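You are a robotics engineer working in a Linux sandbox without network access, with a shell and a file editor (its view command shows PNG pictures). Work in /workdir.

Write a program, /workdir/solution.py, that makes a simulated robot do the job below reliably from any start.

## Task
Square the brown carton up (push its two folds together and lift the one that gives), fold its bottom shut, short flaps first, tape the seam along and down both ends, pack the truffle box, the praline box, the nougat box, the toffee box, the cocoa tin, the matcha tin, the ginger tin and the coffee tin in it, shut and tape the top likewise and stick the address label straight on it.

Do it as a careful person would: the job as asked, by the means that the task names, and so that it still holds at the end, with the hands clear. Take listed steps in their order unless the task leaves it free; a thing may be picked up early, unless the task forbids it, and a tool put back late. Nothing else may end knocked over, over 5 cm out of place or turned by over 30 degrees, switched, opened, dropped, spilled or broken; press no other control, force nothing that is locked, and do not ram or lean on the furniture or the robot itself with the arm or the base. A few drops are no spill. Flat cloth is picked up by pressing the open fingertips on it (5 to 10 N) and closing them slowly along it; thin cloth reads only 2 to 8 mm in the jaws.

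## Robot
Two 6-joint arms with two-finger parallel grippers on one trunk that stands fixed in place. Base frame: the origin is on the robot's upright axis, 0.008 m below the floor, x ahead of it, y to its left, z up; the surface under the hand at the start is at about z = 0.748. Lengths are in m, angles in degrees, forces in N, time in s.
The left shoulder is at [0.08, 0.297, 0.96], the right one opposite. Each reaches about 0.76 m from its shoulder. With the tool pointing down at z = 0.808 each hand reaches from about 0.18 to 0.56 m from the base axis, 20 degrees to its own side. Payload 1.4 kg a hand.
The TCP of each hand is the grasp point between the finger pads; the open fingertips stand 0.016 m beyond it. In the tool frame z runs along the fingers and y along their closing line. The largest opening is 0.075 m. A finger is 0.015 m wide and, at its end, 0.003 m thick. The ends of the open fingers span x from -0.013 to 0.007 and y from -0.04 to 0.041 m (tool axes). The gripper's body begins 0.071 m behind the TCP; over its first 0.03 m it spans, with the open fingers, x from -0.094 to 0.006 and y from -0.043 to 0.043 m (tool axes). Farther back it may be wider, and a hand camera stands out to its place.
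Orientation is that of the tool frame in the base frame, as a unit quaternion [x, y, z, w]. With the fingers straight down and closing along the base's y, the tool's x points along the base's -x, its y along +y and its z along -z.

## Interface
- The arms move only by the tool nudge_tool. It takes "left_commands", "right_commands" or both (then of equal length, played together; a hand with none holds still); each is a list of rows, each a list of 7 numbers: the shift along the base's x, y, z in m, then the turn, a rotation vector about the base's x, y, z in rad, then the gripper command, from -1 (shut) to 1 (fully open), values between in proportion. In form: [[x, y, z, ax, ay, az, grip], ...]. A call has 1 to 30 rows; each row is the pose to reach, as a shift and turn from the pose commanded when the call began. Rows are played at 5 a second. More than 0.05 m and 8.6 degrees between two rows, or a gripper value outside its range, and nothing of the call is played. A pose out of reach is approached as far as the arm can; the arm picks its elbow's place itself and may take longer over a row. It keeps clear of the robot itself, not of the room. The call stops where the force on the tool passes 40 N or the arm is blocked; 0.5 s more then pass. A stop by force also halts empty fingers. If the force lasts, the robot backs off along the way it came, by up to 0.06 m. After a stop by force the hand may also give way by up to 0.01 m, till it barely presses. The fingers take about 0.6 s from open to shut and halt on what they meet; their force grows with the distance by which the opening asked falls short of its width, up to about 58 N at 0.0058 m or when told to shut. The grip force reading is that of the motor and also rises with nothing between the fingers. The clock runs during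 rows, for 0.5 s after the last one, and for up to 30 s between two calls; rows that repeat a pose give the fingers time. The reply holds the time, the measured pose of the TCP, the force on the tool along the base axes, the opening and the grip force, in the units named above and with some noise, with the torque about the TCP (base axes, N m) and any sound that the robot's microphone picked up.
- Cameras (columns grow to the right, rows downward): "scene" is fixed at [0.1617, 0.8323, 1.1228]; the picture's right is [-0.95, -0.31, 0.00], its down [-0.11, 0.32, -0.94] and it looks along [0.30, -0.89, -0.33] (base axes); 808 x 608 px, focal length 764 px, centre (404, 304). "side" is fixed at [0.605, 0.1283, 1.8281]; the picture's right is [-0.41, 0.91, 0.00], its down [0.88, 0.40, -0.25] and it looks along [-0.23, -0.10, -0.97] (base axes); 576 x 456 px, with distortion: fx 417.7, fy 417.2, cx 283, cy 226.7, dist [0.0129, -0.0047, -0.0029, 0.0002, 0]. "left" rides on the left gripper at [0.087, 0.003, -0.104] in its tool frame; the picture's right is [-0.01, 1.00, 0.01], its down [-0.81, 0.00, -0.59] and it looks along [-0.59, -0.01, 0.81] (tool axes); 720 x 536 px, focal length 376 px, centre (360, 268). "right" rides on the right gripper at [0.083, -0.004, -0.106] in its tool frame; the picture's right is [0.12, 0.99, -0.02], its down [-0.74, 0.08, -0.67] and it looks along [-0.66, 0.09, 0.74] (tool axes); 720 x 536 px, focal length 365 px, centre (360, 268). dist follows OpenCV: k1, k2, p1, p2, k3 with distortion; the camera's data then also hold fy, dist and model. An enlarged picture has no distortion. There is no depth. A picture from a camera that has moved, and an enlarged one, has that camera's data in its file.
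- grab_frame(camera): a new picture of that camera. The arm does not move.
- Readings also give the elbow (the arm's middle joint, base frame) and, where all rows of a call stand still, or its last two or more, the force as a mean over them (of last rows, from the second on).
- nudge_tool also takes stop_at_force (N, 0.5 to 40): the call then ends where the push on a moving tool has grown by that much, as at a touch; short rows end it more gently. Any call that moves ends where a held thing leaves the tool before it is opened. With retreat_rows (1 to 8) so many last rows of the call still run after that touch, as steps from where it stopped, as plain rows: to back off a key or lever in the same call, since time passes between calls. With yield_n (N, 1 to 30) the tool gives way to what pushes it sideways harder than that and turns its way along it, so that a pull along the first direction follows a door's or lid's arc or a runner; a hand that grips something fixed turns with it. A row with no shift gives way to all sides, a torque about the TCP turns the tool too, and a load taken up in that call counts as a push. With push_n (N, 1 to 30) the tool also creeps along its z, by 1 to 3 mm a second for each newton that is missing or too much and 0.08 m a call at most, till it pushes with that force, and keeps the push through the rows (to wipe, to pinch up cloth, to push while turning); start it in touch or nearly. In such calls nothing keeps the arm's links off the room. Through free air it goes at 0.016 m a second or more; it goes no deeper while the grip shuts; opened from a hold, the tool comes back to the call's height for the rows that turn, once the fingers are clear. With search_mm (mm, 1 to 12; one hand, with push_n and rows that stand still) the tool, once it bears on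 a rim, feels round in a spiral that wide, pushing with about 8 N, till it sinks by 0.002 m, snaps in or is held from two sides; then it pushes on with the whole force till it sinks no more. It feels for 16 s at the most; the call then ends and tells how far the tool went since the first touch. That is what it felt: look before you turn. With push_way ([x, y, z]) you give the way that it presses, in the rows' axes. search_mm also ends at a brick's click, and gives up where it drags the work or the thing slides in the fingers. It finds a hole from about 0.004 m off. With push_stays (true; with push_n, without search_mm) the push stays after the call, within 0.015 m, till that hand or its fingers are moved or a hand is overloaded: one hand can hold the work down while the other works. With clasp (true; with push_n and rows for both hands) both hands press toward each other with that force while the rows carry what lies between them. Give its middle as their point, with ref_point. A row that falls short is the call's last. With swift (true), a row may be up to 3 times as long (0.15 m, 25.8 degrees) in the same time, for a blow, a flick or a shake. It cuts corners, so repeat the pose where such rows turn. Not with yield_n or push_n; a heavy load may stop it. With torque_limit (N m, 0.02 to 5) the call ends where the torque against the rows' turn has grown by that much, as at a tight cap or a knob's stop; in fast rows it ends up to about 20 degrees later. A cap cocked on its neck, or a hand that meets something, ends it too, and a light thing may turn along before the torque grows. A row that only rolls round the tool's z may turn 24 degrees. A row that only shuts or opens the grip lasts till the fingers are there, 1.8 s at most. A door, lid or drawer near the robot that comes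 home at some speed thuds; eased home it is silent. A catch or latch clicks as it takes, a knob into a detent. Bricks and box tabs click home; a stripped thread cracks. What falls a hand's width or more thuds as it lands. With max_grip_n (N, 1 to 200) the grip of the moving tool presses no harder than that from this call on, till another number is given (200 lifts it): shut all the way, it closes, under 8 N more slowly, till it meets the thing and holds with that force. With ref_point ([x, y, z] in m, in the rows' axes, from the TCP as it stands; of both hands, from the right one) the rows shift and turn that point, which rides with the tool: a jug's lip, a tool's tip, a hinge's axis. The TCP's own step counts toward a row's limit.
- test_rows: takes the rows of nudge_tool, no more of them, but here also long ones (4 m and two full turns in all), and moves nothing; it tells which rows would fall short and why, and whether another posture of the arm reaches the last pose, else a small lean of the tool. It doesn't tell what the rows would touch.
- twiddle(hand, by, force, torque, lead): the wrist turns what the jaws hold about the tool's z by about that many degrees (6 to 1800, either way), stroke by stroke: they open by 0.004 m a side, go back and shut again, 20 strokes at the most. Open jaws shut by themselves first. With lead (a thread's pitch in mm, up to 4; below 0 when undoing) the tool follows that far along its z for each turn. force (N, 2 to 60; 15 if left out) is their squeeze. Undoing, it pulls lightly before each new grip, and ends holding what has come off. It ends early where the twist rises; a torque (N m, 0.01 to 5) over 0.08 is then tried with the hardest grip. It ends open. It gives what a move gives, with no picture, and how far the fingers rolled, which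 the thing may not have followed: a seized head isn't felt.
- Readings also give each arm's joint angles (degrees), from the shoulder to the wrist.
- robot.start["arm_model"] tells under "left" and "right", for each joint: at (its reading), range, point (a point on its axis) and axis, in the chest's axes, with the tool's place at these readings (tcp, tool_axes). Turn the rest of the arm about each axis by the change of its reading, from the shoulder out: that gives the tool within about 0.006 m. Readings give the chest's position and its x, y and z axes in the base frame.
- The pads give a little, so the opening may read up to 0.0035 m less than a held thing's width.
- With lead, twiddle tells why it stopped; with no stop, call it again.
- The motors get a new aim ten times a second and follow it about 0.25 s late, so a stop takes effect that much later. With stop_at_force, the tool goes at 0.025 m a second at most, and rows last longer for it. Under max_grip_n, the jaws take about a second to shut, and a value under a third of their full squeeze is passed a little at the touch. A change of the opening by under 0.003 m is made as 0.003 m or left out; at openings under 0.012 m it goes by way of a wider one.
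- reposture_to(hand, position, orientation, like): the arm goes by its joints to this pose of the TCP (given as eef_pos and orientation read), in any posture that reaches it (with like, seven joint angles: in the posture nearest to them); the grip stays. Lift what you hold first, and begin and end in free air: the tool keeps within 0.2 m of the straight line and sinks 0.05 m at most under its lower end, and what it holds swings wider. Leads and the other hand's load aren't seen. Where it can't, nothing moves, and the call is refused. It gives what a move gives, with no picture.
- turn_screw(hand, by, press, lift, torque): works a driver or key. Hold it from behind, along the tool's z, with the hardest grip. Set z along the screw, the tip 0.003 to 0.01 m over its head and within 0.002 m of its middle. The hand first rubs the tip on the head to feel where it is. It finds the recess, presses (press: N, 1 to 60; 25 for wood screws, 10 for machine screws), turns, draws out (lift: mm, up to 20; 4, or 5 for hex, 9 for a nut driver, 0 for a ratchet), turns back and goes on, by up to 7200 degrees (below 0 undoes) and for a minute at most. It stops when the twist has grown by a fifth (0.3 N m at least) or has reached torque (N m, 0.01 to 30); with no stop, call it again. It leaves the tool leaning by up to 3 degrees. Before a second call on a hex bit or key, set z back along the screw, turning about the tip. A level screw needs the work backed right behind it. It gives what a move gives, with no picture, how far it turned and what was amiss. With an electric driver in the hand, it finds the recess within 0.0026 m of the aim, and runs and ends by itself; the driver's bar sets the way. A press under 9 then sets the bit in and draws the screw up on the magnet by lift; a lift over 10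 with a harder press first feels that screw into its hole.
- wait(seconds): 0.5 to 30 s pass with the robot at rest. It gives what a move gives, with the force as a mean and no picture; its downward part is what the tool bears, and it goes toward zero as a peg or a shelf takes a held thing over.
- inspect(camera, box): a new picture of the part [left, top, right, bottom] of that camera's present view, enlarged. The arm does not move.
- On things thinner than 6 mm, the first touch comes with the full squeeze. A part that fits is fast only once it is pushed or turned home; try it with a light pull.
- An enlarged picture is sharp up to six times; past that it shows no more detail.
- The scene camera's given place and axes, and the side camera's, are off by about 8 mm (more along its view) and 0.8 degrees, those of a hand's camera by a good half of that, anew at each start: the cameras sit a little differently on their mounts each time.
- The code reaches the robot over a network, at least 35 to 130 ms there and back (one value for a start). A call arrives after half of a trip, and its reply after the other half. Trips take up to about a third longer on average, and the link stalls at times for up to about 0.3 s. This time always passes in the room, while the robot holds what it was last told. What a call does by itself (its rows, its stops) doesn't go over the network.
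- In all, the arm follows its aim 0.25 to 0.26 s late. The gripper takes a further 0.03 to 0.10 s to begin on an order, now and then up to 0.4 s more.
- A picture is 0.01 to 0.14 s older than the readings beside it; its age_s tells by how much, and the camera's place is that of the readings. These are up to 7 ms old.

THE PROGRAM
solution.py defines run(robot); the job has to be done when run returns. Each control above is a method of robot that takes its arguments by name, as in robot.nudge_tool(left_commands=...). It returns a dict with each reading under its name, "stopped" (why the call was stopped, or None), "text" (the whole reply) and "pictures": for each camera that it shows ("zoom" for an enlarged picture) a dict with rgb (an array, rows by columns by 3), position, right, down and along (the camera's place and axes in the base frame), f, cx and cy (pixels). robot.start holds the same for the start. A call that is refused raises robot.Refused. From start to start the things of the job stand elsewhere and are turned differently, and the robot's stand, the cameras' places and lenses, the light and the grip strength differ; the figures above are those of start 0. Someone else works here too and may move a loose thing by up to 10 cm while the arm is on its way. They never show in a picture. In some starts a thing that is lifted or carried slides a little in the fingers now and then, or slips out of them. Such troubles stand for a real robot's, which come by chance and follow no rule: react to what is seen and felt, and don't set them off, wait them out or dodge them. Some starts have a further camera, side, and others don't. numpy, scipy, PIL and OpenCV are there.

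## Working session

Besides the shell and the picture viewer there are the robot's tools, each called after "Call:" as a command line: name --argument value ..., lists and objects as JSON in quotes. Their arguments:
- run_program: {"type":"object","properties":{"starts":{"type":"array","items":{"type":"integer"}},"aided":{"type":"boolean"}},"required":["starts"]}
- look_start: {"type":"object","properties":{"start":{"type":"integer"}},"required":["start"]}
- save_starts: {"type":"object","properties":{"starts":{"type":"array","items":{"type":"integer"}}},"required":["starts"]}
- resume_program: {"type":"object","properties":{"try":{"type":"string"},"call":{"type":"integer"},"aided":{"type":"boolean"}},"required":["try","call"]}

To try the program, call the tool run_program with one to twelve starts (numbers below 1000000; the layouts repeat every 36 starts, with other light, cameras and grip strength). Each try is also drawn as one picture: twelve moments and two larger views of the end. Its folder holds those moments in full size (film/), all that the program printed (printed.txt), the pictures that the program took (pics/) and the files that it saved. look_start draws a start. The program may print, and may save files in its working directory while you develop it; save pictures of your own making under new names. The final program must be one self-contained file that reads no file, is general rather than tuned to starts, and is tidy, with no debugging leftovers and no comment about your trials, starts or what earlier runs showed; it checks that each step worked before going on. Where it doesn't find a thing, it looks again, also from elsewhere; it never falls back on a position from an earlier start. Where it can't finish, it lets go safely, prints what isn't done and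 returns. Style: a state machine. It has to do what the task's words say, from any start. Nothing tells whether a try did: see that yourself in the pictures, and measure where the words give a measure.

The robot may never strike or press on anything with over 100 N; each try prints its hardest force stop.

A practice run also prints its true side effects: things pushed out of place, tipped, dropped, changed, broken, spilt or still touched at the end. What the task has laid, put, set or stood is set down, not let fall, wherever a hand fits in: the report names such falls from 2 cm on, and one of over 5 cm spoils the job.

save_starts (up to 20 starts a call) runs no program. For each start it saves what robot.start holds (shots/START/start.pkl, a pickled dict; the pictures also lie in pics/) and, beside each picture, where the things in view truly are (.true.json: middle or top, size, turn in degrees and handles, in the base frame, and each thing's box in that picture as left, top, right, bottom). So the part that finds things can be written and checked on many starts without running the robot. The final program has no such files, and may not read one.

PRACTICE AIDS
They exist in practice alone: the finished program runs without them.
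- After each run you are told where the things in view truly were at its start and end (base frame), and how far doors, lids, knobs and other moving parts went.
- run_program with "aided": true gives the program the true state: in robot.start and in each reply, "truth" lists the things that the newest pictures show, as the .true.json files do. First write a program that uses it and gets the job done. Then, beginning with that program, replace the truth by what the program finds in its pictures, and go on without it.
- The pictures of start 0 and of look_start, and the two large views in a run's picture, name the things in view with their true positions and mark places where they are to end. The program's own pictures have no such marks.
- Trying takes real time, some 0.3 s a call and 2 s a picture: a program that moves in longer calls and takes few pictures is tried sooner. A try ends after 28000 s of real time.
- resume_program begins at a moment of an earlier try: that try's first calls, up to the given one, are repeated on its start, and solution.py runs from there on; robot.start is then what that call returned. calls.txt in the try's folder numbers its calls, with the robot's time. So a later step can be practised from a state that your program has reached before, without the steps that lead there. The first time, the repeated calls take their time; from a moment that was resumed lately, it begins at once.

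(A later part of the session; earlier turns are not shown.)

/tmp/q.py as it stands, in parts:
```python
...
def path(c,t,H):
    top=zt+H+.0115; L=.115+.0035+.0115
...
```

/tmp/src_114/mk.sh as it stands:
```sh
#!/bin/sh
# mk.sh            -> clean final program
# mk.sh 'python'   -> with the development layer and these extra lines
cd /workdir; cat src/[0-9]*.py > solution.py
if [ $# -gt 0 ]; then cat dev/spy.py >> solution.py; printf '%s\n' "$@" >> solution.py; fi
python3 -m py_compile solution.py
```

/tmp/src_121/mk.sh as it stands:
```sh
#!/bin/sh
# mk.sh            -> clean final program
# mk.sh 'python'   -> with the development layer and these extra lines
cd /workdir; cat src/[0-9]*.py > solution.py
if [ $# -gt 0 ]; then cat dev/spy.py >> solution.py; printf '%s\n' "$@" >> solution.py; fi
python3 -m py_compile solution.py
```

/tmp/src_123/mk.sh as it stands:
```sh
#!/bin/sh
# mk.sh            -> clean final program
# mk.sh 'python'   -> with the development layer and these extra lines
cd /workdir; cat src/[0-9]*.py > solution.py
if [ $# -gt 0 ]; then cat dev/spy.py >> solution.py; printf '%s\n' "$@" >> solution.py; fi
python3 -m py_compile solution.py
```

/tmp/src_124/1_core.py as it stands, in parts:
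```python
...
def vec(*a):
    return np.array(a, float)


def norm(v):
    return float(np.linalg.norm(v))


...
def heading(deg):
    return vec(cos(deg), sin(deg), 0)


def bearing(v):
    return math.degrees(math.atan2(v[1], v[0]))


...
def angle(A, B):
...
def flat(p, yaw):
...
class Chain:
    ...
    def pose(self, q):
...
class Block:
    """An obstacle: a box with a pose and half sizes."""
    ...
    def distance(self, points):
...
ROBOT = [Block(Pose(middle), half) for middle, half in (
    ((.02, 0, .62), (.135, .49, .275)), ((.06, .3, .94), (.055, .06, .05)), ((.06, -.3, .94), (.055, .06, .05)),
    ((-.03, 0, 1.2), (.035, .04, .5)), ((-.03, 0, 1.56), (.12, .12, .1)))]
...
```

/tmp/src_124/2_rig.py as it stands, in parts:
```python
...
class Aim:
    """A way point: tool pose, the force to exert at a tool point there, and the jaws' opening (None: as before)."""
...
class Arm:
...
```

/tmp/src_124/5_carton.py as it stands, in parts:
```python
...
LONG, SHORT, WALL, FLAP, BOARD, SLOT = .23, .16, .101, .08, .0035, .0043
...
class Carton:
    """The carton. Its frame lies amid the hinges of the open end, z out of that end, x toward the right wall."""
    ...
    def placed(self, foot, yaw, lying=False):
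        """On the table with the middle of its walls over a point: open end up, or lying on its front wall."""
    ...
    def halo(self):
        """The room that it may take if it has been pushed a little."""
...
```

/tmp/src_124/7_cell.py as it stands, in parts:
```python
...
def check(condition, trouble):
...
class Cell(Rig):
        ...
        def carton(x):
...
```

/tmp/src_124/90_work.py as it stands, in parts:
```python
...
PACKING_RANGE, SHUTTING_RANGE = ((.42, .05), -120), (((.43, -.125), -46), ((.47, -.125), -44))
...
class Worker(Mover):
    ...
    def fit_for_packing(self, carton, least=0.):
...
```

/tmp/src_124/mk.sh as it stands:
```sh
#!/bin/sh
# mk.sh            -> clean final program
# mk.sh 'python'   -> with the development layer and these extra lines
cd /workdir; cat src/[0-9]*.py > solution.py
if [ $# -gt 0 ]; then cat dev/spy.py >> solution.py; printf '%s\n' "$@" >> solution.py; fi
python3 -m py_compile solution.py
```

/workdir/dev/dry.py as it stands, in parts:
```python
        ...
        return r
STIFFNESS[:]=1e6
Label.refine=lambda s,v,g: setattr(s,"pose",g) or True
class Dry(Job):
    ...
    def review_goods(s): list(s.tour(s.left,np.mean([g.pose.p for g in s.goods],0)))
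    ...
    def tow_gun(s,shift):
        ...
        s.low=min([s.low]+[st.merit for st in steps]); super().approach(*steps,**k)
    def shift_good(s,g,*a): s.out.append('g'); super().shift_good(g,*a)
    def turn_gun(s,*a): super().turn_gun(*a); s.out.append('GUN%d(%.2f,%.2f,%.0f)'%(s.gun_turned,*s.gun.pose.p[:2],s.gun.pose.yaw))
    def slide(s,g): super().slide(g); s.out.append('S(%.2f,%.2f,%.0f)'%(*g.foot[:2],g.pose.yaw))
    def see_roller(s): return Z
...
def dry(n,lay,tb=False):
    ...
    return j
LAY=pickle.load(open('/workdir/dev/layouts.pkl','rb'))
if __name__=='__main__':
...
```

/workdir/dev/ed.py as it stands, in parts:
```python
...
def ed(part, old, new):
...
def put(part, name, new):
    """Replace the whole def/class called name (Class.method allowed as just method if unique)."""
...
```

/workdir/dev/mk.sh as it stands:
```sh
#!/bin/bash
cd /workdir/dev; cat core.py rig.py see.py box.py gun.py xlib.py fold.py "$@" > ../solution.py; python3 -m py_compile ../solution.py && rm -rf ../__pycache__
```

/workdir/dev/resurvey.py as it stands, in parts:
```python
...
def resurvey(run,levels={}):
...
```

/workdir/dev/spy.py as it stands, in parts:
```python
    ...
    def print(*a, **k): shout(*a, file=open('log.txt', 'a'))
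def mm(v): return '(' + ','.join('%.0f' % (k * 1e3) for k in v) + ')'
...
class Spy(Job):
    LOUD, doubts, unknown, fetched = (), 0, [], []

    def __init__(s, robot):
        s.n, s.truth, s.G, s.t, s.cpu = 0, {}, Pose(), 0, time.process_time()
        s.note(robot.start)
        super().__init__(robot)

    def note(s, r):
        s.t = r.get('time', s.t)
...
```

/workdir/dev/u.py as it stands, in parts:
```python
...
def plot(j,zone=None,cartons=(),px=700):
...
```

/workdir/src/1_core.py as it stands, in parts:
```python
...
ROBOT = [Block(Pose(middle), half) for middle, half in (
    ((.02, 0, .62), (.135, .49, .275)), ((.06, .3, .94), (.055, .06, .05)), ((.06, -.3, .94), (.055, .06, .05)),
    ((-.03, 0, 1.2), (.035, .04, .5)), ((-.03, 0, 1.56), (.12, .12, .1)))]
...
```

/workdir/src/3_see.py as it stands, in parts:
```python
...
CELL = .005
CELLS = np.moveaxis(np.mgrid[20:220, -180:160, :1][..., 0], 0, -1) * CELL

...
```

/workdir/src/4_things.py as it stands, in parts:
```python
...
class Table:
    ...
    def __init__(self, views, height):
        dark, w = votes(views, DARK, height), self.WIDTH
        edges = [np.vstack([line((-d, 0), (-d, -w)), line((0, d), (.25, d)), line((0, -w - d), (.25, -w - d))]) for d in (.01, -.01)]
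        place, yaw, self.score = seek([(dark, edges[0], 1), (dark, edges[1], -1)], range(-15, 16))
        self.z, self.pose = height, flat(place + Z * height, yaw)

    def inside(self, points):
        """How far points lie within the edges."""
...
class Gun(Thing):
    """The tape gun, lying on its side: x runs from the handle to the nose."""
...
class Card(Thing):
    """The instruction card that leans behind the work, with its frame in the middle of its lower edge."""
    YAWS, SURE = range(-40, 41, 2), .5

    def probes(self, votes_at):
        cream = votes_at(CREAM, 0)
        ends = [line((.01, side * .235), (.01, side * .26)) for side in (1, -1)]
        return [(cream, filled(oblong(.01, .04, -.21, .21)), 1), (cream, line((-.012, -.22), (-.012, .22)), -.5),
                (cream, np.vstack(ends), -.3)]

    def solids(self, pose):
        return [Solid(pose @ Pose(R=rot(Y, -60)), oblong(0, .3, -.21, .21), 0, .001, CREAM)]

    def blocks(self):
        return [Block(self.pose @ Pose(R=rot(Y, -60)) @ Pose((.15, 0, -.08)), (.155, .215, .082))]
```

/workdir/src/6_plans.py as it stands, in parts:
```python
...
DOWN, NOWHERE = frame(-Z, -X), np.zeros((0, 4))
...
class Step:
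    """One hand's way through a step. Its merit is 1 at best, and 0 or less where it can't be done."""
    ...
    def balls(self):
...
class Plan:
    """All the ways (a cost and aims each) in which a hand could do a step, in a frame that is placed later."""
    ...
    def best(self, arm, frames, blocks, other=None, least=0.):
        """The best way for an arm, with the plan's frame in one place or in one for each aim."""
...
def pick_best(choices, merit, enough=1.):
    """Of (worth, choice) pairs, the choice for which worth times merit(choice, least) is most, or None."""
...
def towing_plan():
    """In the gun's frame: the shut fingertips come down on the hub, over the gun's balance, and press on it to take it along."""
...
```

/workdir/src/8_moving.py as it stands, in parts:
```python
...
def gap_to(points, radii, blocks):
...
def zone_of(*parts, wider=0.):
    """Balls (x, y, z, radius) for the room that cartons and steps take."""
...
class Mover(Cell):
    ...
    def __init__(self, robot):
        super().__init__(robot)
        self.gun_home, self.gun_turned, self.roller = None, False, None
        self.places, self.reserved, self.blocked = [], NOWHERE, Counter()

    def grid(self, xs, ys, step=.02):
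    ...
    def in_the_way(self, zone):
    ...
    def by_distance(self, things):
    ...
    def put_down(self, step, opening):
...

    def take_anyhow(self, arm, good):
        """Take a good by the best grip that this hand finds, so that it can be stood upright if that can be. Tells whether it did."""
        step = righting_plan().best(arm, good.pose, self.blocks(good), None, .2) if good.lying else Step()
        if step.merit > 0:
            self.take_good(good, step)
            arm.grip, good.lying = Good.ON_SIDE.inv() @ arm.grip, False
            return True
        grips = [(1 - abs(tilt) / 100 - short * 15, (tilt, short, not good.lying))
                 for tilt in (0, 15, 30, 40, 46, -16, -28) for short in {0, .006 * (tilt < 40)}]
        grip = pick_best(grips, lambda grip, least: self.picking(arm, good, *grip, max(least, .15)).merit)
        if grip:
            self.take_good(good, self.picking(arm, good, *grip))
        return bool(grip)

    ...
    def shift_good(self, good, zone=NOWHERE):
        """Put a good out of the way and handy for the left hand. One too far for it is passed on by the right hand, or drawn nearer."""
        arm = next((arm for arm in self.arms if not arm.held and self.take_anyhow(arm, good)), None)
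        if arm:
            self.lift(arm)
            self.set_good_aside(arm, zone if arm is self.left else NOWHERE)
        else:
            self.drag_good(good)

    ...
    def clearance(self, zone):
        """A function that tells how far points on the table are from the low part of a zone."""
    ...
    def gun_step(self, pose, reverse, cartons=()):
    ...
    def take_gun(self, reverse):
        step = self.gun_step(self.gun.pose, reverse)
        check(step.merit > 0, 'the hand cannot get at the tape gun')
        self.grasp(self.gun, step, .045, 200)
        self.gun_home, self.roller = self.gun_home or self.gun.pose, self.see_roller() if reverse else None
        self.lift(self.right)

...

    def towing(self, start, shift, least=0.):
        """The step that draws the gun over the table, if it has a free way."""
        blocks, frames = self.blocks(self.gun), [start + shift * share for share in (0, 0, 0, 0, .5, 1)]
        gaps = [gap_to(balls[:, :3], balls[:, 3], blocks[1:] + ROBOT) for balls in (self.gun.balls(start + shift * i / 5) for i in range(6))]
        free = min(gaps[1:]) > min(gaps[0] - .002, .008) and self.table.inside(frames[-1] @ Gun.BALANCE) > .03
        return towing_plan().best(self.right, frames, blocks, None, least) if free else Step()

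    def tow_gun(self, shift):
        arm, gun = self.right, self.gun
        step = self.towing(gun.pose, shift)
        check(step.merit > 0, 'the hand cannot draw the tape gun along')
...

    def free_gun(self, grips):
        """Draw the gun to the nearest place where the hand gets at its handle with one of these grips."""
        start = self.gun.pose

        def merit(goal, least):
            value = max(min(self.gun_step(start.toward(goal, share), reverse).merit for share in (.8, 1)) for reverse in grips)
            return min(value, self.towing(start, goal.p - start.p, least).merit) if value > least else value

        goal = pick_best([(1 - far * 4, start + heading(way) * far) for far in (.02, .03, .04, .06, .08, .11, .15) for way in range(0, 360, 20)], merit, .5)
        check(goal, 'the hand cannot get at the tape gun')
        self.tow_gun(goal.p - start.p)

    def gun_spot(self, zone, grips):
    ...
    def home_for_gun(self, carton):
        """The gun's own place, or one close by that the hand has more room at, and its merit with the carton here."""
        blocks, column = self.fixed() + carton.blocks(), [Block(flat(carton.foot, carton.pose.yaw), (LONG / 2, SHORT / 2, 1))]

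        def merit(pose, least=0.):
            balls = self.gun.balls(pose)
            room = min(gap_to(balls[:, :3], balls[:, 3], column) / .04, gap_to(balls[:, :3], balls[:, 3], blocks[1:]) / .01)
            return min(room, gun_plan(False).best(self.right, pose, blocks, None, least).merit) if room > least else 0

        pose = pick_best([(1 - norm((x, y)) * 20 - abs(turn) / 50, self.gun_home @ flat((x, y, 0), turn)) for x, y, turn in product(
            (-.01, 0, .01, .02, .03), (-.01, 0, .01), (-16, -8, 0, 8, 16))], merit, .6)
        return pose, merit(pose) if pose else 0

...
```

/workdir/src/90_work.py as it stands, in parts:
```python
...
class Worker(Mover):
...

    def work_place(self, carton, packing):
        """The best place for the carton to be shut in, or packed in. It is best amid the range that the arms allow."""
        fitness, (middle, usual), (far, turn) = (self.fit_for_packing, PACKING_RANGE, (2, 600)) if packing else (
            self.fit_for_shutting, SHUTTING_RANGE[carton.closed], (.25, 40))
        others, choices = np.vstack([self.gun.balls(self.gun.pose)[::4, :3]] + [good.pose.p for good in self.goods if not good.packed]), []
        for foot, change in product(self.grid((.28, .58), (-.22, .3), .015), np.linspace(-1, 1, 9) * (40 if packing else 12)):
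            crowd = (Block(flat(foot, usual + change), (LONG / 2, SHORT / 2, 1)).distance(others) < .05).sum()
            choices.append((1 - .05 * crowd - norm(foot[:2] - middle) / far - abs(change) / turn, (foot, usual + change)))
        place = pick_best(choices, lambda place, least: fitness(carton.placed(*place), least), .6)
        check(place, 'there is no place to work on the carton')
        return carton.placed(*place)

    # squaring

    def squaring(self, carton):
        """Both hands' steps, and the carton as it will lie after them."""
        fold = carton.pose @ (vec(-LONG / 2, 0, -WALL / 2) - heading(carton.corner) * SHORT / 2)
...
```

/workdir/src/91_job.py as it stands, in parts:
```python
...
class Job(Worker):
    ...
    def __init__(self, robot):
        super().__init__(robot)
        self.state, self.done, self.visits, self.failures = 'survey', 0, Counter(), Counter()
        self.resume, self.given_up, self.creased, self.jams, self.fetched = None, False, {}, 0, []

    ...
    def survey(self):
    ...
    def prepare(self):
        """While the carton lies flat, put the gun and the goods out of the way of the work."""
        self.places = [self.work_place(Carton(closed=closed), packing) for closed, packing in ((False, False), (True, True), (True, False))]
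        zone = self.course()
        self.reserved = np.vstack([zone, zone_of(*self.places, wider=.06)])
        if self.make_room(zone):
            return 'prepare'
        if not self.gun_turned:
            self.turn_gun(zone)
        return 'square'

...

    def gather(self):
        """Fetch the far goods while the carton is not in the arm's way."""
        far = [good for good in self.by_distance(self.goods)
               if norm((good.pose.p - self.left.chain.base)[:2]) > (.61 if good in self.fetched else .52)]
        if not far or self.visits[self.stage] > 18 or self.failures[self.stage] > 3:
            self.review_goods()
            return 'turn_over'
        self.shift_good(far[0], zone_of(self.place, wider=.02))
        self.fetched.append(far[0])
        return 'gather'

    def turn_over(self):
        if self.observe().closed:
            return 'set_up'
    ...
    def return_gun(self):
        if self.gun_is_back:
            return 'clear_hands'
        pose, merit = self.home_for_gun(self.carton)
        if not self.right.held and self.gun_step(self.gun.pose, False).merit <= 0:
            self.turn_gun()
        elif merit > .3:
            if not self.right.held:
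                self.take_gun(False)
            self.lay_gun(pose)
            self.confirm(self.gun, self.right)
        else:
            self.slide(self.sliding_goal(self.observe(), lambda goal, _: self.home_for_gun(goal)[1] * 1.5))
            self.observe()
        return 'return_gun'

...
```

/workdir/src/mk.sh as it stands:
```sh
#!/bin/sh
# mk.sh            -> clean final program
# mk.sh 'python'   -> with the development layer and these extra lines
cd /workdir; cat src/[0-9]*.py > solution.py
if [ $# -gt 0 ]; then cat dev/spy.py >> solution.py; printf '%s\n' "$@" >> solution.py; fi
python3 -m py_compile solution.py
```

```bash
cd /workdir && dev/q <<'E'
from ed import *
ed(1,"((.02, 0, .62), (.135, .49, .275))","((.02, 0, .62), (.135, .445, .275))")
ed(3,"np.mgrid[20:220,","np.mgrid[-20:220,")
ed(8,"balls[:, 3], blocks[1:] + ROBOT) for balls in (self.gun.balls(start + shift * i / 5) for i in range(6))]","balls[:, 3], blocks[1:]) for balls in (self.gun.balls(start + shift * i / 7) for i in range(8))]")
ed(8,"""        goal = pick_best([(1 - far * 4, start + heading(way) * far) for far in (.02, .03, .04, .06, .08, .11, .15) for way in range(0, 360, 20)], merit, .5)
""","""        goal = pick_best([(1 - far * 3, start + heading(way) * far) for far in np.geomspace(.02, .25, 10) for way in range(0, 360, 10)], merit, .5)
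""")
ed(8,"self.gun_home, self.gun_turned, self.roller = None, False, None","self.gun_home, self.gun_taken, self.gun_turned, self.roller = None, None, False, None")
ed(8,"""        self.gun_home, self.roller = self.gun_home or self.gun.pose, self.see_roller() if reverse else None
""","""        self.gun_home, self.gun_taken = self.gun_home or self.gun.pose, self.gun_taken or self.gun.pose
        self.roller = self.see_roller() if reverse else None
""")
ed(8,'''"""The gun's own place, or one close by that the hand has more room at, and its merit with the carton here."""''',
 '''"""The gun's own place, one close by that the hand has more room at, or the one it was drawn to; and its merit with the carton here."""''')
ed(8,"(-16, -8, 0, 8, 16))], merit, .6)","(-16, -8, 0, 8, 16))] + [(.05, self.gun_taken or self.gun_home)], merit, .6)")
ed(91,"""        pose, merit = self.home_for_gun(self.carton)
        if not self.right.held and self.gun_step(self.gun.pose, False).merit <= 0:
""","""        (pose, merit), now, way = self.home_for_gun(self.carton), self.gun.pose, (self.gun_home.p - self.gun.pose.p) * .92
        if not self.right.held and angle(now.R, self.gun_home.R) < 20 and self.towing(now, way).merit > .3:
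            self.tow_gun(way)
        elif not self.right.held and self.gun_step(now, False).merit <= 0:
""")
put(8,'set_good_aside','''
    def spots_aside(self, good, zone):
        """Free spots for a good outside a zone, each with its worth."""
        spots = self.grid((.2, .72), (-.1, .75), .015)
        off = np.abs(np.linalg.norm((spots - self.left.chain.base)[:, :2], axis=1) - .35)
        free = np.min([block.distance(spots + Z * .02) for block in self.blocks(good)[1:] + ROBOT], 0)
        worth = np.min([(free - .036) / .03, (self.table.inside(spots) - .035) / .02, (self.clearance(zone)(spots) - .044) / .02], 0)
        worth = np.clip(worth, 0, 1) * np.maximum(1 - (off / .14) ** 2, .18 - off / 2)
        worth *= np.clip((self.clearance(self.reserved)(spots) - .03) / .025, .4, 1)
        return [(w, spot) for w, spot in zip(worth, spots) if w > 0]

    def set_good_aside(self, arm, zone=NOWHERE):
        blocks, spots = self.blocks(), self.spots_aside(arm.held, zone)
        plan = Plan([(arm.held.lying * abs(yaw - 180) / 30, [Aim(flat(Z * z, yaw) @ arm.grip) for z in (.05, 0)])
                     for yaw in range(0, 360, 15)], .064)
        spot = pick_best([(worth, flat(spot, bearing(spot - arm.chain.base))) for worth, spot in spots],
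                         lambda spot, least: plan.best(arm, spot, blocks, None, least).merit)
        check(spot, f'there is no room to put the {arm.held.name} aside')
        self.put_down(plan.best(arm, spot, blocks), min(arm.width + .018, Arm.FULL))
''')
ed(8,"def take_anyhow(self, arm, good):","def take_anyhow(self, arm, good, slant):")
ed(8,"(1 - abs(tilt) / 100 - short * 15,","(1 - abs(tilt - slant) / 100 - short * 15,")
ed(8,"""        arm = next((arm for arm in self.arms if not arm.held and self.take_anyhow(arm, good)), None)
""","""        far = min((norm((spot - self.left.chain.base)[:2]) for _, spot in self.spots_aside(good, zone)), default=0)
        arm = next((arm for arm in self.arms if not arm.held and self.take_anyhow(arm, good, 40 * (far > .53 and arm is self.left))), None)
""")
E
src/mk.sh; dev/q <<'E'
from dry import *
print([round(L['card'][1]-L['table'][1]) for L in LAY.values()], [round(L['table'][1]) for L in LAY.values()])
j=dry(23,LAY[23])
print([mm(g.pose.p[:2]) for g in j.goods])
grid([plot(j,None,j.places,600)],1)
E
```

```text
[-3, -9, 2, 7, 7, -5, 0, 0, -5, 3, 0, -1, -5, 5, -6, 4, -3, 4, 0, 0, -3, 3, -3, 0, -4, 4, 0, 0, 6, 1, -4, 5, -2, -2, -1, 0] [1, -5, 3, 0, -6, -4, 5, 6, -3, 6, 1, 6, -1, 4, -1, 1, 4, 7, -1, 0, -2, 0, 0, -38, -4, -1, 3, 4, 3, 0, -7, -1, -3, 2, 2, -4]
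23 FAIL prepare: there is no room to put the cocoa tin aside @['make_room', 'shift_good', 'shift_good', 'set_good_aside'] cpu 15 sim 146 survey:1.0 g g g g g g D g g g
['(673,32)', '(680,140)', '(605,110)', '(515,290)', '(510,171)', '(545,230)', '(605,200)', '(470,245)']
```

```bash
cd /workdir && grep -n "make_room\|spots_aside" src/*.py | cut -c1-160; dev/q <<'E'
from ed import *
put(8,'make_room','''
    def make_room(self, zone, needed=True):
        """Put aside what stands in a zone; if it is not needed yet, only as much as there is room for. Tells whether it moved anything."""
        moved = False
        for thing in self.by_distance(self.in_the_way(zone)):
            if thing is self.gun:
                self.turn_gun(zone)
            elif needed or len(self.spots_aside(thing, zone)) > 2:
                self.shift_good(thing, zone)
            else:
                continue
            moved = True
        return moved
''')
ed(91,"if self.make_room(zone):","if self.make_room(zone, needed=False):")
ed(8,".18 - off / 2)",".16 - off / 2)")
E
src/mk.sh; dev/q <<'E'
from dry import *
j=dry(23,LAY[23])
print([mm(g.pose.p[:2]) for g in j.goods])
grid([plot(j,None,j.places,600)],1)
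E
```

```text
src/8_moving.py:48:    def make_room(self, zone):
src/8_moving.py:143:        far = min((norm((spot - self.left.chain.base)[:2]) for _, spot in self.spots_aside(good, zone)), default=0)
src/8_moving.py:151:    def spots_aside(self, good, zone):
src/8_moving.py:162:        blocks, spots = self.blocks(), self.spots_aside(arm.held, zone)
src/8_moving.py:355:        self.make_room(zone_of(*steps, goal, between(self.carton, goal, .5)))
src/8_moving.py:393:        self.make_room(zone_of(step, *stages))
src/90_work.py:112:        self.make_room(zone_of(*steps))
src/90_work.py:161:        self.make_room(zone_of(*steps, *stages))
src/90_work.py:403:        self.make_room(zone_of(goal, start.placed((start.foot + goal.foot) / 2, (start.pose.yaw + choice[1]) / 2)))
src/91_job.py:61:        if self.make_room(zone):
src/91_job.py:128:        self.make_room(zone_of(taping_plan().best(self.right, self.carton.pose, self.fixed())))
23 FAIL prepare: the hand cannot get at the tape gun @['turn_gun', 'turn_gun', 'free_gun'] cpu 26 sim 152 survey:1.0 g g g g g g D g g g
['(635,65)', '(680,140)', '(605,140)', '(515,290)', '(515,200)', '(577,-181)', '(590,215)', '(470,245)']
```

```bash
cd /workdir && dev/q <<'E'
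from dry import *
j=Dry(23,LAY[23]); j.survey(); g=j.gun
for a in (-50,-40,-30,-20,-10):
  sh=heading(a)*.2
  for nm,bl in (('carton',j.carton.blocks()),('feeder',j.feeder.blocks()),('card',j.card.blocks())):
    print(a,nm,mm([gap_to(b[:,:3],b[:,3],bl) for b in (g.balls(g.pose+sh*i/7) for i in range(8))]),end=' ')
  print([ '%.2f'%j.gun_step(g.pose+heading(a)*f,False).merit for f in (.11,.12,.13,.14,.15,.17,.19)])
E
```

```text
-50 carton (13,19,26,32,43,60,82,104) -50 feeder (43,31,17,4,-9,-15,-21,-27) -50 card (114,97,85,79,75,57,42,34) ['-1.00', '-1.00', '-1.00', '-1.00', '-1.00', '-1.00', '0.55']
-40 carton (13,15,16,18,26,44,62,85) -40 feeder (43,35,26,18,11,10,9,8) -40 card (114,93,76,66,56,41,22,2) ['-1.00', '-1.00', '-1.00', '-1.00', '-1.00', '0.08', '0.62']
-30 carton (13,10,7,4,11,24,45,69) -30 feeder (43,40,36,33,30,34,38,42) -30 card (114,90,68,52,38,30,8,-17) ['-1.00', '0.06', '0.53', '0.87', '0.88', '0.88', '0.88']
-20 carton (13,6,-1,-7,-3,9,32,48) -20 feeder (43,44,46,47,50,59,67,76) -20 card (114,87,62,40,23,5,-4,-12) ['-1.00', '-1.00', '-1.00', '-1.00', '-1.00', '0.08', '0.53']
-10 carton (13,2,-8,-12,-12,-1,19,17) -10 feeder (43,49,55,62,69,82,95,108) -10 card (114,86,59,32,8,-7,-26,-44) ['-1.00', '-1.00', '-1.00', '-1.00', '-1.00', '-1.00', '-1.00']
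```

```bash
cd /workdir && dev/q <<'E'
from ed import *
put(8,'towing','''
    def towing(self, start, shift, least=0.):
        """The step that draws the gun over the table. Its way may be as tight as its start is."""
        blocks, frames = self.blocks(self.gun), [start + shift * share for share in (0, 0, 0, 0, .5, 1)]
        first, *gaps = (gap_to(balls[:, :3], balls[:, 3], blocks[1:]) for balls in (self.gun.balls(start + shift * i / 7) for i in range(8)))
        room = min((min(gaps) - min(first - .008, 0)) / .015, (self.table.inside(frames[-1] @ Gun.BALANCE) - .03) / .02)
        step = towing_plan().best(self.right, frames, blocks, None, least) if room > least else Step()
        step.merit = min(step.merit, room)
        return step
''')
put(8,'free_gun','''
    def free_gun(self, grips):
        """Draw the gun to the nearest place where the hand gets at its handle with one of these grips."""
        def merit(choice, least):
            way, far, start = heading(choice[0]), choice[1], self.gun.pose
            value = max(min(self.gun_step(start + way * (far - short), reverse).merit for short in (0, .008)) for reverse in grips)
            return min(value, self.towing(start, way * far, least).merit) if value > least else value

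        choice = pick_best([(1 - far * 3, (way, far)) for way, far in product(range(0, 360, 6), np.geomspace(.02, .25, 16))], merit, .5)
        check(choice, 'the hand cannot get at the tape gun')
        self.tow_gun(heading(choice[0]) * choice[1])
''')
ed(91,"self.towing(now, way).merit > .3:","self.towing(now, way).merit > .2:")
E
src/mk.sh; dev/q <<'E'
from dry import *
j=dry(23,LAY[23])
print([mm(g.pose.p[:2]) for g in j.goods])
grid([plot(j,None,j.places,600)],1)
E
```

```text
23 FAIL gather: loop @[] cpu 44 sim 1130 survey:1.0 g g g g g g D g g g TOW(103,-75) D GUN1(0.13,-0.74,-148) prepare:0.1/29s S(0.37,-0.16,-85) square:0.9 g S(0.43,-0.10,-85) C(0.38,-0.10,-85) C(0.43,-0.13,-46) stand:0.2/5s fold:0.7/4s tape:0.7 check_tape:1.0 g g g g g g g g g g g g g g g g g g g g g g g g g
['(620,65)', '(665,155)', '(575,-10)', '(515,290)', '(515,200)', '(365,110)', '(590,230)', '(470,245)']
```

```bash
cd /workdir && dev/q <<'E'
from ed import *
put(8,'by_distance','''
    def remoteness(self, points):
        """How far points are from the left arm's base."""
        return np.linalg.norm((points - self.left.chain.base)[..., :2], axis=-1)

    def by_distance(self, things):
        return sorted(things, key=lambda thing: self.remoteness(thing.pose.p))
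''')
ed(8,"""        far = min((norm((spot - self.left.chain.base)[:2]) for _, spot in self.spots_aside(good, zone)), default=0)
        arm = next((arm for arm in self.arms if not arm.held and self.take_anyhow(arm, good, 40 * (far > .53 and arm is self.left))), None)
""","""        slants = {self.left: 40 * (self.nearest_spot(good, zone) > .53), self.right: 0}
        arm = next((arm for arm in self.arms if not arm.held and self.take_anyhow(arm, good, slants[arm])), None)
""")
ed(8,"off = np.abs(np.linalg.norm((spots - self.left.chain.base)[:, :2], axis=1) - .35)","off = np.abs(self.remoteness(spots) - .35)")
ed(8,"""    def set_good_aside(""","""    def nearest_spot(self, good, zone):
        return min((self.remoteness(spot) for _, spot in self.spots_aside(good, zone)), default=np.inf)

    def set_good_aside(""")
put(91,'gather','''
    def gather(self):
        """Fetch the far goods while the carton is not in the arm's way."""
        zone = zone_of(self.place, wider=.02)
        far = [good for good in self.by_distance(self.goods) if self.remoteness(good.pose.p) > max(
            .61 if good in self.fetched else .52, self.nearest_spot(good, zone) + .04)]
        if not far or self.visits[self.stage] > 18 or self.failures[self.stage] > 3:
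            self.review_goods()
            return 'turn_over'
        self.shift_good(far[0], zone)
        self.fetched.append(far[0])
        return 'gather'
''')
E
src/mk.sh; dev/q <<'E'
from dry import *
j=dry(23,LAY[23])
print([mm(g.pose.p[:2]) for g in j.goods])
grid([plot(j,None,j.places,600)],1)
E
```

```text
23 FAIL gather: loop @[] cpu 51 sim 1130 survey:1.0 g g g g g g D g g g TOW(103,-75) D GUN1(0.13,-0.74,-148) prepare:0.1/29s S(0.37,-0.16,-85) square:0.9 g S(0.43,-0.10,-85) C(0.38,-0.10,-85) C(0.43,-0.13,-46) stand:0.2/5s fold:0.7/4s tape:0.7 check_tape:1.0 g g g g g g g g g g g g g g g g g g g g g g g g g
['(620,65)', '(665,155)', '(575,-10)', '(515,290)', '(515,200)', '(365,110)', '(590,230)', '(470,245)']
```

```bash
cd /workdir && dev/q <<'E'
from ed import *
put(8,'nearest_spot','''
    def remoteness_aside(self, good, zone):
        """How far off the best spot for a good is."""
        return max(((worth, self.remoteness(spot)) for worth, spot in self.spots_aside(good, zone)), default=(0, np.inf))[1]
''')
ed(8,"self.nearest_spot(","self.remoteness_aside(")
ed(91,"self.nearest_spot(","self.remoteness_aside(")
ed('dry.py',"def shift_good(s,g,*a): s.out.append('g'); super().shift_good(g,*a)","def shift_good(s,g,*a):\n        p=g.pose.p; super().shift_good(g,*a); s.out.append('g'+(g.name[:3]+mm(p[:2])+mm(g.pose.p[:2]))*VERBOSE[0])")
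ed('dry.py',"STIFFNESS[:]=1e6","STIFFNESS[:]=1e6; VERBOSE=[0]")
E
src/mk.sh; dev/q <<'E'
from dry import *
VERBOSE[0]=1
j=dry(23,LAY[23])
grid([plot(j,None,j.places,600)],1)
E
```

```text
23 FAIL gather: loop @[] cpu 50 sim 1132 survey:1.0 gcof(405,158)(470,245) gtof(445,97)(515,290) ggin(495,-72)(590,215) gnou(611,31)(590,125) gpra(499,-205)(680,140) D gtru(697,22)(673,32) gcoc(510,171)(515,200) gnou(590,125)(605,140) gtru(673,32)(635,65) TOW(103,-75) D GUN1(0.13,-0.74,-148) prepare:0.1/29s S(0.37,-0.16,-85) square:0.9 gmat(577,-181)(365,110) S(0.43,-0.10,-85) C(0.38,-0.10,-85) C(0.43,-0.13,-46) stand:0.2/5s fold:0.7/4s tape:0.7 check_tape:1.0 ggin(590,215)(590,230) gnou(605,140)(575,-10) gtru(635,65)(620,65) gpra(680,140)(665,155) gpra(665,155)(665,155) gpra(665,155)(665,155) gpra(665,155)(665,155) gpra(665,155)(665,155) gpra(665,155)(665,155) gpra(665,155)(665,155) gpra(665,155)(665,155) gpra(665,155)(665,155) gpra(665,155)(665,155) gpra(665,155)(665,155) gpra(665,155)(665,155) gpra(665,155)(665,155) gpra(665,155)(665,155) gpra(665,155)(665,155) gpra(665,155)(665,155) gpra(665,155)(665,155) gpra(665,155)(665,155) gpra(665,155)(665,155) gpra(665,155)(665,155) gpra(665,155)(665,155) gpra(665,155)(665,155)
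```

```bash
cd /workdir && dev/q <<'E'
from ed import *
put(91,'gather','''
    def gather(self):
        """Fetch the far goods while the carton is not in the arm's way."""
        zone = zone_of(self.place, wider=.02)
        good = next((good for good in self.by_distance(self.goods) if self.remoteness(good.pose.p) > max(
            self.near_enough.get(good, .52), self.remoteness_aside(good, zone) + .04)), None)
        if not good or self.visits[self.stage] > 18 or self.failures[self.stage] > 3:
            self.review_goods()
            return 'turn_over'
        before = good.pose.p
        self.shift_good(good, zone)
        self.near_enough[good] = .61 if norm(good.pose.p - before) > .008 else np.inf
        return 'gather'
''')
ed(91,"self.jams, self.fetched = None, False, {}, 0, []","self.jams, self.near_enough = None, False, {}, 0, {}")
ed('spy.py',"LOUD, doubts, unknown, fetched = (), 0, [], []","LOUD, doubts, unknown, near_enough, gun_taken = (), 0, [], {}, None")
E
src/mk.sh; dev/q <<'E'
from dry import *
VERBOSE[0]=1
j=dry(23,LAY[23])
grid([plot(j,None,j.places,600)],1)
E
```

```text
23 FAIL pack: the hands cannot get at the truffle box @['shift_good', 'shift_good', 'drag_good'] cpu 50 sim 1168 survey:1.0 gcof(405,158)(470,245) gtof(445,97)(515,290) ggin(495,-72)(590,215) gnou(611,31)(590,125) gpra(499,-205)(680,140) D gtru(697,22)(673,32) gcoc(510,171)(515,200) gnou(590,125)(605,140) gtru(673,32)(635,65) TOW(103,-75) D GUN1(0.13,-0.74,-148) prepare:0.1/27s S(0.37,-0.16,-85) square:0.9 gmat(577,-181)(365,110) S(0.43,-0.10,-85) C(0.38,-0.10,-85) C(0.43,-0.13,-46) stand:0.2/5s fold:0.7/4s tape:0.7 check_tape:1.0 ggin(590,215)(590,230) gnou(605,140)(575,-10) gtru(635,65)(620,65) gpra(680,140)(665,155) gpra(665,155)(665,155) gather:0.5 S(0.43,-0.13,-76) turn_over:0.4/6s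 gmat(365,110)(230,-85) C(0.42,0.05,-120) set_up:0.3 gnou(575,-10)(305,-100) gtru(620,65)(440,110)
```

```bash
cd /workdir && cat src/5_carton.py | sed -n 50,89p; dev/q <<'E'
from dry import *
def count(j,foot,yaw):
    spots=j.grid((.2,.66),(-.1,.75)); spots=spots[(j.remoteness(spots)<.56)&(j.table.inside(spots)>.035)]
    b=j.left.chain.base
    return ((Block(flat(foot,yaw),(LONG/2,SHORT/2,1)).distance(spots)>.06)&(np.cross(foot-b,spots-b)[:,2]>0)).sum()
out=[]
for n in LAY:
    j=Dry(n,LAY[n]); j.survey(); out.append(count(j,vec(.42,.05,.748),-120))
print(out)
j=Dry(23,LAY[23]); j.survey()
for foot in j.grid((.31,.44),(-.08,.06),.03):
    r=max((j.fit_for_packing(Carton(closed=True).placed(foot,yaw)),yaw) for yaw in range(-160,-100,10))
    print(mm(foot[:2]),'%.2f %d'%r,count(j,foot,r[1]),end=' | ')
E
```

```text
        """Points all over the room that it takes."""
        u, v, w = np.mgrid[-.5:.5:8j, -.5:.5:6j, -self.depth:FLAP * cos(min(self.folds.values())):8j].reshape(3, -1)
        return self.pose @ np.column_stack([u * (LONG + 2 * BOARD) + v * SHORT * cos(self.corner),
                                            v * (SHORT * sin(self.corner) + 2 * BOARD), w])

    def hinge(self, side):
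        """Frame on the middle of a flap's hinge, x out of the wall, and half the hinge's length."""
        across, sign = heading(self.corner), 1 if side in ('right', 'back') else -1
        if side in SIDES:
            return self.pose @ flat(sign * across * SHORT / 2, sign * 90), LONG / 2
        return self.pose @ flat(vec(sign * LONG / 2, 0, -BOARD), self.corner - sign * 90), SHORT / 2

    def flap(self, side, fold):
        """Frame on the middle of the hinge: z toward the flap's free edge, x out of its outer face."""
        return self.hinge(side)[0] @ Pose(R=rot(Y, -fold))

    def blocks(self, without=()):
        blocks = []
        for side, fold in self.folds.items():
            hinge, half = self.hinge(side)
            blocks.append(Block(hinge @ Pose((BOARD / 2, 0, -self.depth / 2)), (BOARD / 2, half, self.depth / 2)))
            if side not in without:
                blocks.append(Block(self.flap(side, fold) @ Pose((BOARD / 2, 0, FLAP / 2)), (BOARD / 2, half, FLAP / 2)))
        return blocks

    def halo(self):
        """The room that it may take if it has been pushed a little."""
        base = flat(self.foot, self.pose.yaw)
        return Block(base, np.abs(base.inv() @ self.points()).max(0) + (.025, .025, 0))

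    def solids(self):
        solids = []
        for side, fold in self.folds.items():
            hinge, half = self.hinge(side)
            height, sheet = WALL - 2 * BOARD * (side in ENDS), oblong(0, BOARD, SLOT - half, half - SLOT)
            far = hinge @ Pose((0, 0, -height), rot(X, 180) @ rot(Y, -90 * self.closed))
            solids += [Solid(hinge, oblong(0, BOARD, -half, half), -height, 0, BROWN),
                       Solid(hinge @ Pose(R=rot(Y, -fold)), sheet, 0, FLAP, BROWN, fold < 75),
                       Solid(far, sheet, 0, FLAP, BROWN, not self.closed)]
        return solids
[np.int64(220), np.int64(211), np.int64(350), np.int64(231), np.int64(208), np.int64(218), np.int64(259), np.int64(229), np.int64(216), np.int64(214), np.int64(325), np.int64(376), np.int64(307), np.int64(365), np.int64(298), np.int64(286), np.int64(283), np.int64(363), np.int64(274), np.int64(382), np.int64(269), np.int64(308), np.int64(245), np.int64(34), np.int64(163), np.int64(243), np.int64(380), np.int64(333), np.int64(274), np.int64(224), np.int64(268), np.int64(248), np.int64(323), np.int64(372), np.int64(389), np.int64(225)]
(310,-80) 0.59 -130 122 | (310,-50) 0.59 -130 112 | (310,-20) 0.59 -130 107 | (310,10) 0.53 -130 105 | (310,40) 0.06 -130 100 | (340,-80) 0.63 -150 113 | (340,-50) 0.71 -140 99 | (340,-20) 0.74 -140 88 | (340,10) 0.74 -130 82 | (340,40) 0.66 -130 78 | (370,-80) 0.54 -120 104 | (370,-50) 0.70 -130 90 | (370,-20) 0.74 -130 77 | (370,10) 0.74 -130 65 | (370,40) 0.74 -130 56 | (400,-80) 0.32 -120 101 | (400,-50) 0.57 -110 82 | (400,-20) 0.65 -140 68 | (400,10) 0.71 -130 54 | (400,40) 0.74 -120 42 | (430,-80) -2.50 -110 97 | (430,-50) 0.41 -150 90 | (430,-20) 0.54 -110 61 | (430,10) 0.66 -120 46 | (430,40) 0.74 -120 35 | 
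```

```bash
cd /workdir && dev/q <<'E'
from ed import *
put(90,'work_place','''
    def work_place(self, carton, packing):
        """The best place for the carton to be shut in, or packed in: amid the range that the arms allow, with room for the goods on its left."""
        fitness, (middle, usual), (far, turn) = (self.fit_for_packing, PACKING_RANGE, (2, 600)) if packing else (
            self.fit_for_shutting, SHUTTING_RANGE[carton.closed], (.25, 40))
        others, choices = np.vstack([self.gun.balls(self.gun.pose)[::4, :3]] + [good.pose.p for good in self.goods if not good.packed]), []
        spots, base = self.grid((.2, .66), (-.1, .75)), self.left.chain.base
        spots = spots[(self.remoteness(spots) < .56) & (self.table.inside(spots) > .035)]
        for foot, change in product(self.grid((.28, .58), (-.22, .3), .015), np.linspace(-1, 1, 9) * (40 if packing else 12)):
            column = Block(flat(foot, usual + change), (LONG / 2, SHORT / 2, 1))
            crowd, room = (column.distance(others) < .05).sum(), (column.distance(spots[np.cross(foot - base, spots - base)[:, 2] > 0]) > .06).sum()
            choices.append((min(room / 100, 1) - .05 * crowd - norm(foot[:2] - middle) / far - abs(change) / turn, (foot, usual + change)))
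        place = pick_best(choices, lambda place, least: fitness(carton.placed(*place), least), .6)
        check(place, 'there is no place to work on the carton')
        return carton.placed(*place)
''')
ed(8,"""        spots = self.grid((.2, .72), (-.1, .75), .015)
""","""        spots = self.grid((.2, .72), (-.1, .75), .015)
        spots = spots[self.carton.halo().distance(spots) > 0]
""")
E
src/mk.sh; dev/q <<'E'
from dry import *
VERBOSE[0]=1
j=dry(23,LAY[23])
print([mm(p.foot)+'%.0f'%p.pose.yaw for p in j.places])
grid([plot(j,None,j.places,600)],1)
E
```

```text
23 ok cpu 58 sim 1962 survey:1.0 gcof(405,158)(470,245) gtof(445,97)(515,290) ggin(495,-72)(590,215) gnou(611,31)(590,125) gpra(499,-205)(680,140) D gtru(697,22)(673,32) gtru(673,32)(650,80) TOW(103,-75) D GUN1(0.13,-0.74,-148) prepare:0.1/26s S(0.37,-0.16,-85) square:0.9 gmat(577,-181)(365,110) S(0.43,-0.10,-85) C(0.38,-0.10,-85) C(0.43,-0.13,-46) stand:0.2/4s fold:0.7/4s tape:0.7 check_tape:1.0 ggin(590,215)(425,170) gtru(650,80)(590,215) gpra(680,140)(485,110) gather:0.3 S(0.43,-0.13,-76) turn_over:0.4/6s gmat(365,110)(590,35) C(0.33,-0.03,-120) set_up:0.9 gpra(485,110)(515,290) gtru(590,215)(515,290) gnou(590,125)(515,290) gmat(590,35)(470,245) pack:0.2/3s C(0.51,-0.09,-41) stand:0.9 fold:0.7 tape:0.7 check_tape:1.0 S(0.34,-0.10,-71) label:0.5/5s TOW(-95,69) D return_gun:0.9 clear_hands:1.0
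['(430,-130,748)-46', '(325,-25,748)-120', '(505,-85,748)-41']
```

```bash
cd /workdir && dev/q <<'E'
from ed import *
ed(4,"range(-15, 16))","range(-45, 46))")
ed(4,"range(-40, 41, 2), .5","range(-54, 55, 2), .5")
E
src/mk.sh; cat dev/resurvey.py | cut -c1-240; ls -d runs/*/v | sed 's/runs.//; s/_start/_/; s/.v$//' | tr '\n' ' '; df -h /workdir | tail -1
```

```text
"""Replay the survey on saved pictures, optionally with another exposure."""
from dry import *
class Replay(Job):
    def __init__(s,run,gains={}):
        d='/workdir/runs/%s_start%s/'%tuple(run.split('_')); old=state(run,int(open(d+'index.txt').readline().split()[0]))
        s.__dict__.update(old.__dict__); s.old={t.name:t.pose for t in (old.card,old.feeder,old.gun,*old.goods)}; s.old_table=old.table
        s.goods, s.gun, s.feeder, s.card = all_goods(), Gun('tape gun'), Feeder('label feeder'), Card('card')
        s.run_name,s.gains,s.scene_error,s.missing=run,gains,Pose(),[]
        for a in s.arms: a.calibrate(np.zeros(15))
        s.names=sorted((f[:-4] for f in os.listdir(d+'v')),key=lambda k:int(k[:-1]))
    def travel(s,*a,**k): pass
    def search(s,t,*a): s.missing.append(t.name)
    def look(s,arm=None):
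        key=arm.name[0] if arm else 's'; k=[k for k in s.names if k[-1]==key][0]; s.names.remove(k); v=view(s.run_name,k); v.arm=arm
        if key in s.gains: v.rgb=np.clip(v.rgb*s.gains[key],0,255).astype(np.uint8)
        v.gain,v.glares=v.balance(); return v
def resurvey(run,levels={}):
    g={k:l*view(run,{'l':'5l','r':'6r','s':'19s'}[k]).gain[1] for k,l in levels.items()}
    j=Replay(run,g)
    try: j.survey()
    except Trouble as e: print(run,levels,'FAIL',e); return j
    T=j.old if j.old['tape gun'] else {k:flat(t['centre'],t['yaw']) for k,t in true_of(int(run.split('_')[1])).items() if 'centre' in t and 'yaw' in t}
    out=[]
    for t in (j.card,j.feeder,j.gun,*j.goods):
        o=T.get(t.name)
        if not t.pose: out.append('NO '+t.name)
        elif not o: out.append('%s at %s %.0f'%(t.name,mm(t.pose.p),t.pose.yaw))
        elif norm((t.pose.p-o.p)[:2])>.005 or (not isinstance(t,Good) and abs(wrap(t.pose.yaw-o.yaw))>3): out.append('%s %s %.0f'%(t.name,mm((t.pose.p-o.p)[:2]),wrap(t.pose.yaw-o.yaw)))
    print(run,levels,'table',mm(j.table.pose.p-(j.old_table.pose.p if j.old_table else 0)),round(j.table.pose.yaw),out,flush=True); return j
060_0 060_1 061_0 061_1 061_4 062_0 062_1 063_1 064_1 065_1 066_1 067_1 068_1 069_1 070_1 072_1 073_0 073_10 073_15 073_2 073_4 073_7 076_10 076_15 076_2 076_4 077_15 081_3 082_3 083_0 083_1 083_12 083_13 083_5 083_6 083_8 083_9 085_0 086_8 088_5 089_5 090_38 090_39 090_40 090_43 090_46 090_47 090_50 090_51 090_52 090_53 091_50 092_46 093_36 093_38 093_39 093_40 093_41 093_45 093_46 093_47 093_50 093_51 094_38 095_51 096_38 097_38 098_51 099_51 101_38 102_36 102_37 102_39 102_40 102_41 102_42 102_45 102_47 102_50 102_51 103_41 104_41 105_36 105_40 105_41 105_42 105_43 105_44 105_46 105_47 105_48 105_49 105_52 105_53 108_44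 109_46 110_46 111_46 112_46 113_46 114_18 114_19 114_20 114_21 114_22 114_23 114_24 114_25 116_26 116_27 116_28 116_29 116_30 116_31 116_32 116_33 116_34 116_35 119_25 120_19 121_370 121_375 121_378 121_379 121_384 121_385 121_386 121_387 121_389 121_391 121_393 121_395 123_396 123_397 123_398 123_399 123_400 123_401 123_402 123_403 123_404 123_405 123_407 123_408 130_405 131_23 /dev/vda        252G   36G   47G  44% /
```

```bash
cd /workdir && cat > /tmp/rs.py <<'E'
import sys; sys.path.insert(0,'/workdir/dev')
from resurvey import *
for r in sys.argv[1:]:
    try: j=resurvey(r); print('   score %.2f'%j.table.score,mm(j.table.pose.p),flush=True) if r.endswith('_23') else 0
    except Exception as e: print(r,'ERR',repr(e))
E
(timeout 560 python3 /tmp/rs.py 114_23 123_396 123_397 123_398 123_399 123_400 123_401 123_402 123_403 123_404 123_405 123_407 123_408 114_18 114_20 114_21 > /tmp/r1.txt 2>&1 & timeout 560 python3 /tmp/rs.py 121_370 121_375 121_378 121_379 121_384 121_385 121_386 121_387 121_389 121_391 121_393 121_395 114_22 116_28 116_30 116_32 116_34 > /tmp/r2.txt 2>&1; wait); cat /tmp/r1.txt /tmp/r2.txt
```

```text
114_23 {} table (275,-10,0) -37 ['card at (486,-413,750) -38', 'NO label feeder', 'NO tape gun', 'truffle box (-15,-4) -13', 'praline box (-11,-3) -90', 'nougat box (-14,-4) 2', 'toffee box (-15,-6) -178', 'cocoa tin (-14,-3) 160', 'matcha tin (-12,-3) 146', 'ginger tin (-12,-4) -135', 'coffee tin (-16,-6) 90']
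   score 0.69 (485,370,748)
123_396 {} table (0,0,0) -2 []
123_397 {} table (0,0,0) 1 []
123_398 {} table (0,0,0) -5 []
123_399 {} table (0,0,0) 3 []
123_400 {} table (0,0,0) 3 []
123_401 {} table (0,0,0) -1 []
123_402 {} table (0,0,0) 1 []
123_403 {} table (0,0,0) 0 []
123_404 {} table (245,585,736) 3 ['card at (721,107,736) 1', 'label feeder at (604,-439,736) -28', 'tape gun at (572,-302,736) 44', 'truffle box (1,-6) 180', 'praline box (2,-7) -0', 'nougat box (2,-7) -90', 'toffee box (1,-7) -180', 'cocoa tin (1,-6) -16', 'matcha tin (2,-5) 112', 'ginger tin (2,-6) 61', 'coffee tin (3,-6) 70']
123_405 {} table (0,0,0) -6 []
123_407 {} table (0,0,0) 5 []
123_408 {} table (0,0,0) 6 []
114_18 {} table (0,0,0) -1 []
114_20 {} table (0,0,0) -2 []
114_21 {} table (0,0,0) 0 []
121_370 {} table (0,0,0) -4 []
121_375 {} table (0,0,0) 6 []
121_378 {} table (0,0,0) -1 []
121_379 {} table (0,0,0) 0 []
121_384 {} table (-5,0,0) -4 []
121_385 {} table (0,0,0) -1 []
121_386 {} table (0,0,0) 3 []
121_387 {} table (0,0,0) 4 []
121_389 {} table (0,0,0) 1 []
121_391 {} table (0,0,0) -1 []
121_393 {} table (0,0,0) 1 []
121_395 {} table (0,0,0) -4 []
114_22 {} table (0,0,0) 0 []
116_28 {} table (0,0,0) 3 []
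116_30 {} table (0,0,0) -7 []
116_32 {} table (0,0,0) -3 []
116_34 {} table (0,0,0) 2 []
```

```bash
cd /workdir && src/mk.sh "def UNTIL(job): return sum(job.failures.values())>14 or max(job.failures.values(),default=0)>4 or job.n>2000"
```

```text
(no output)
```

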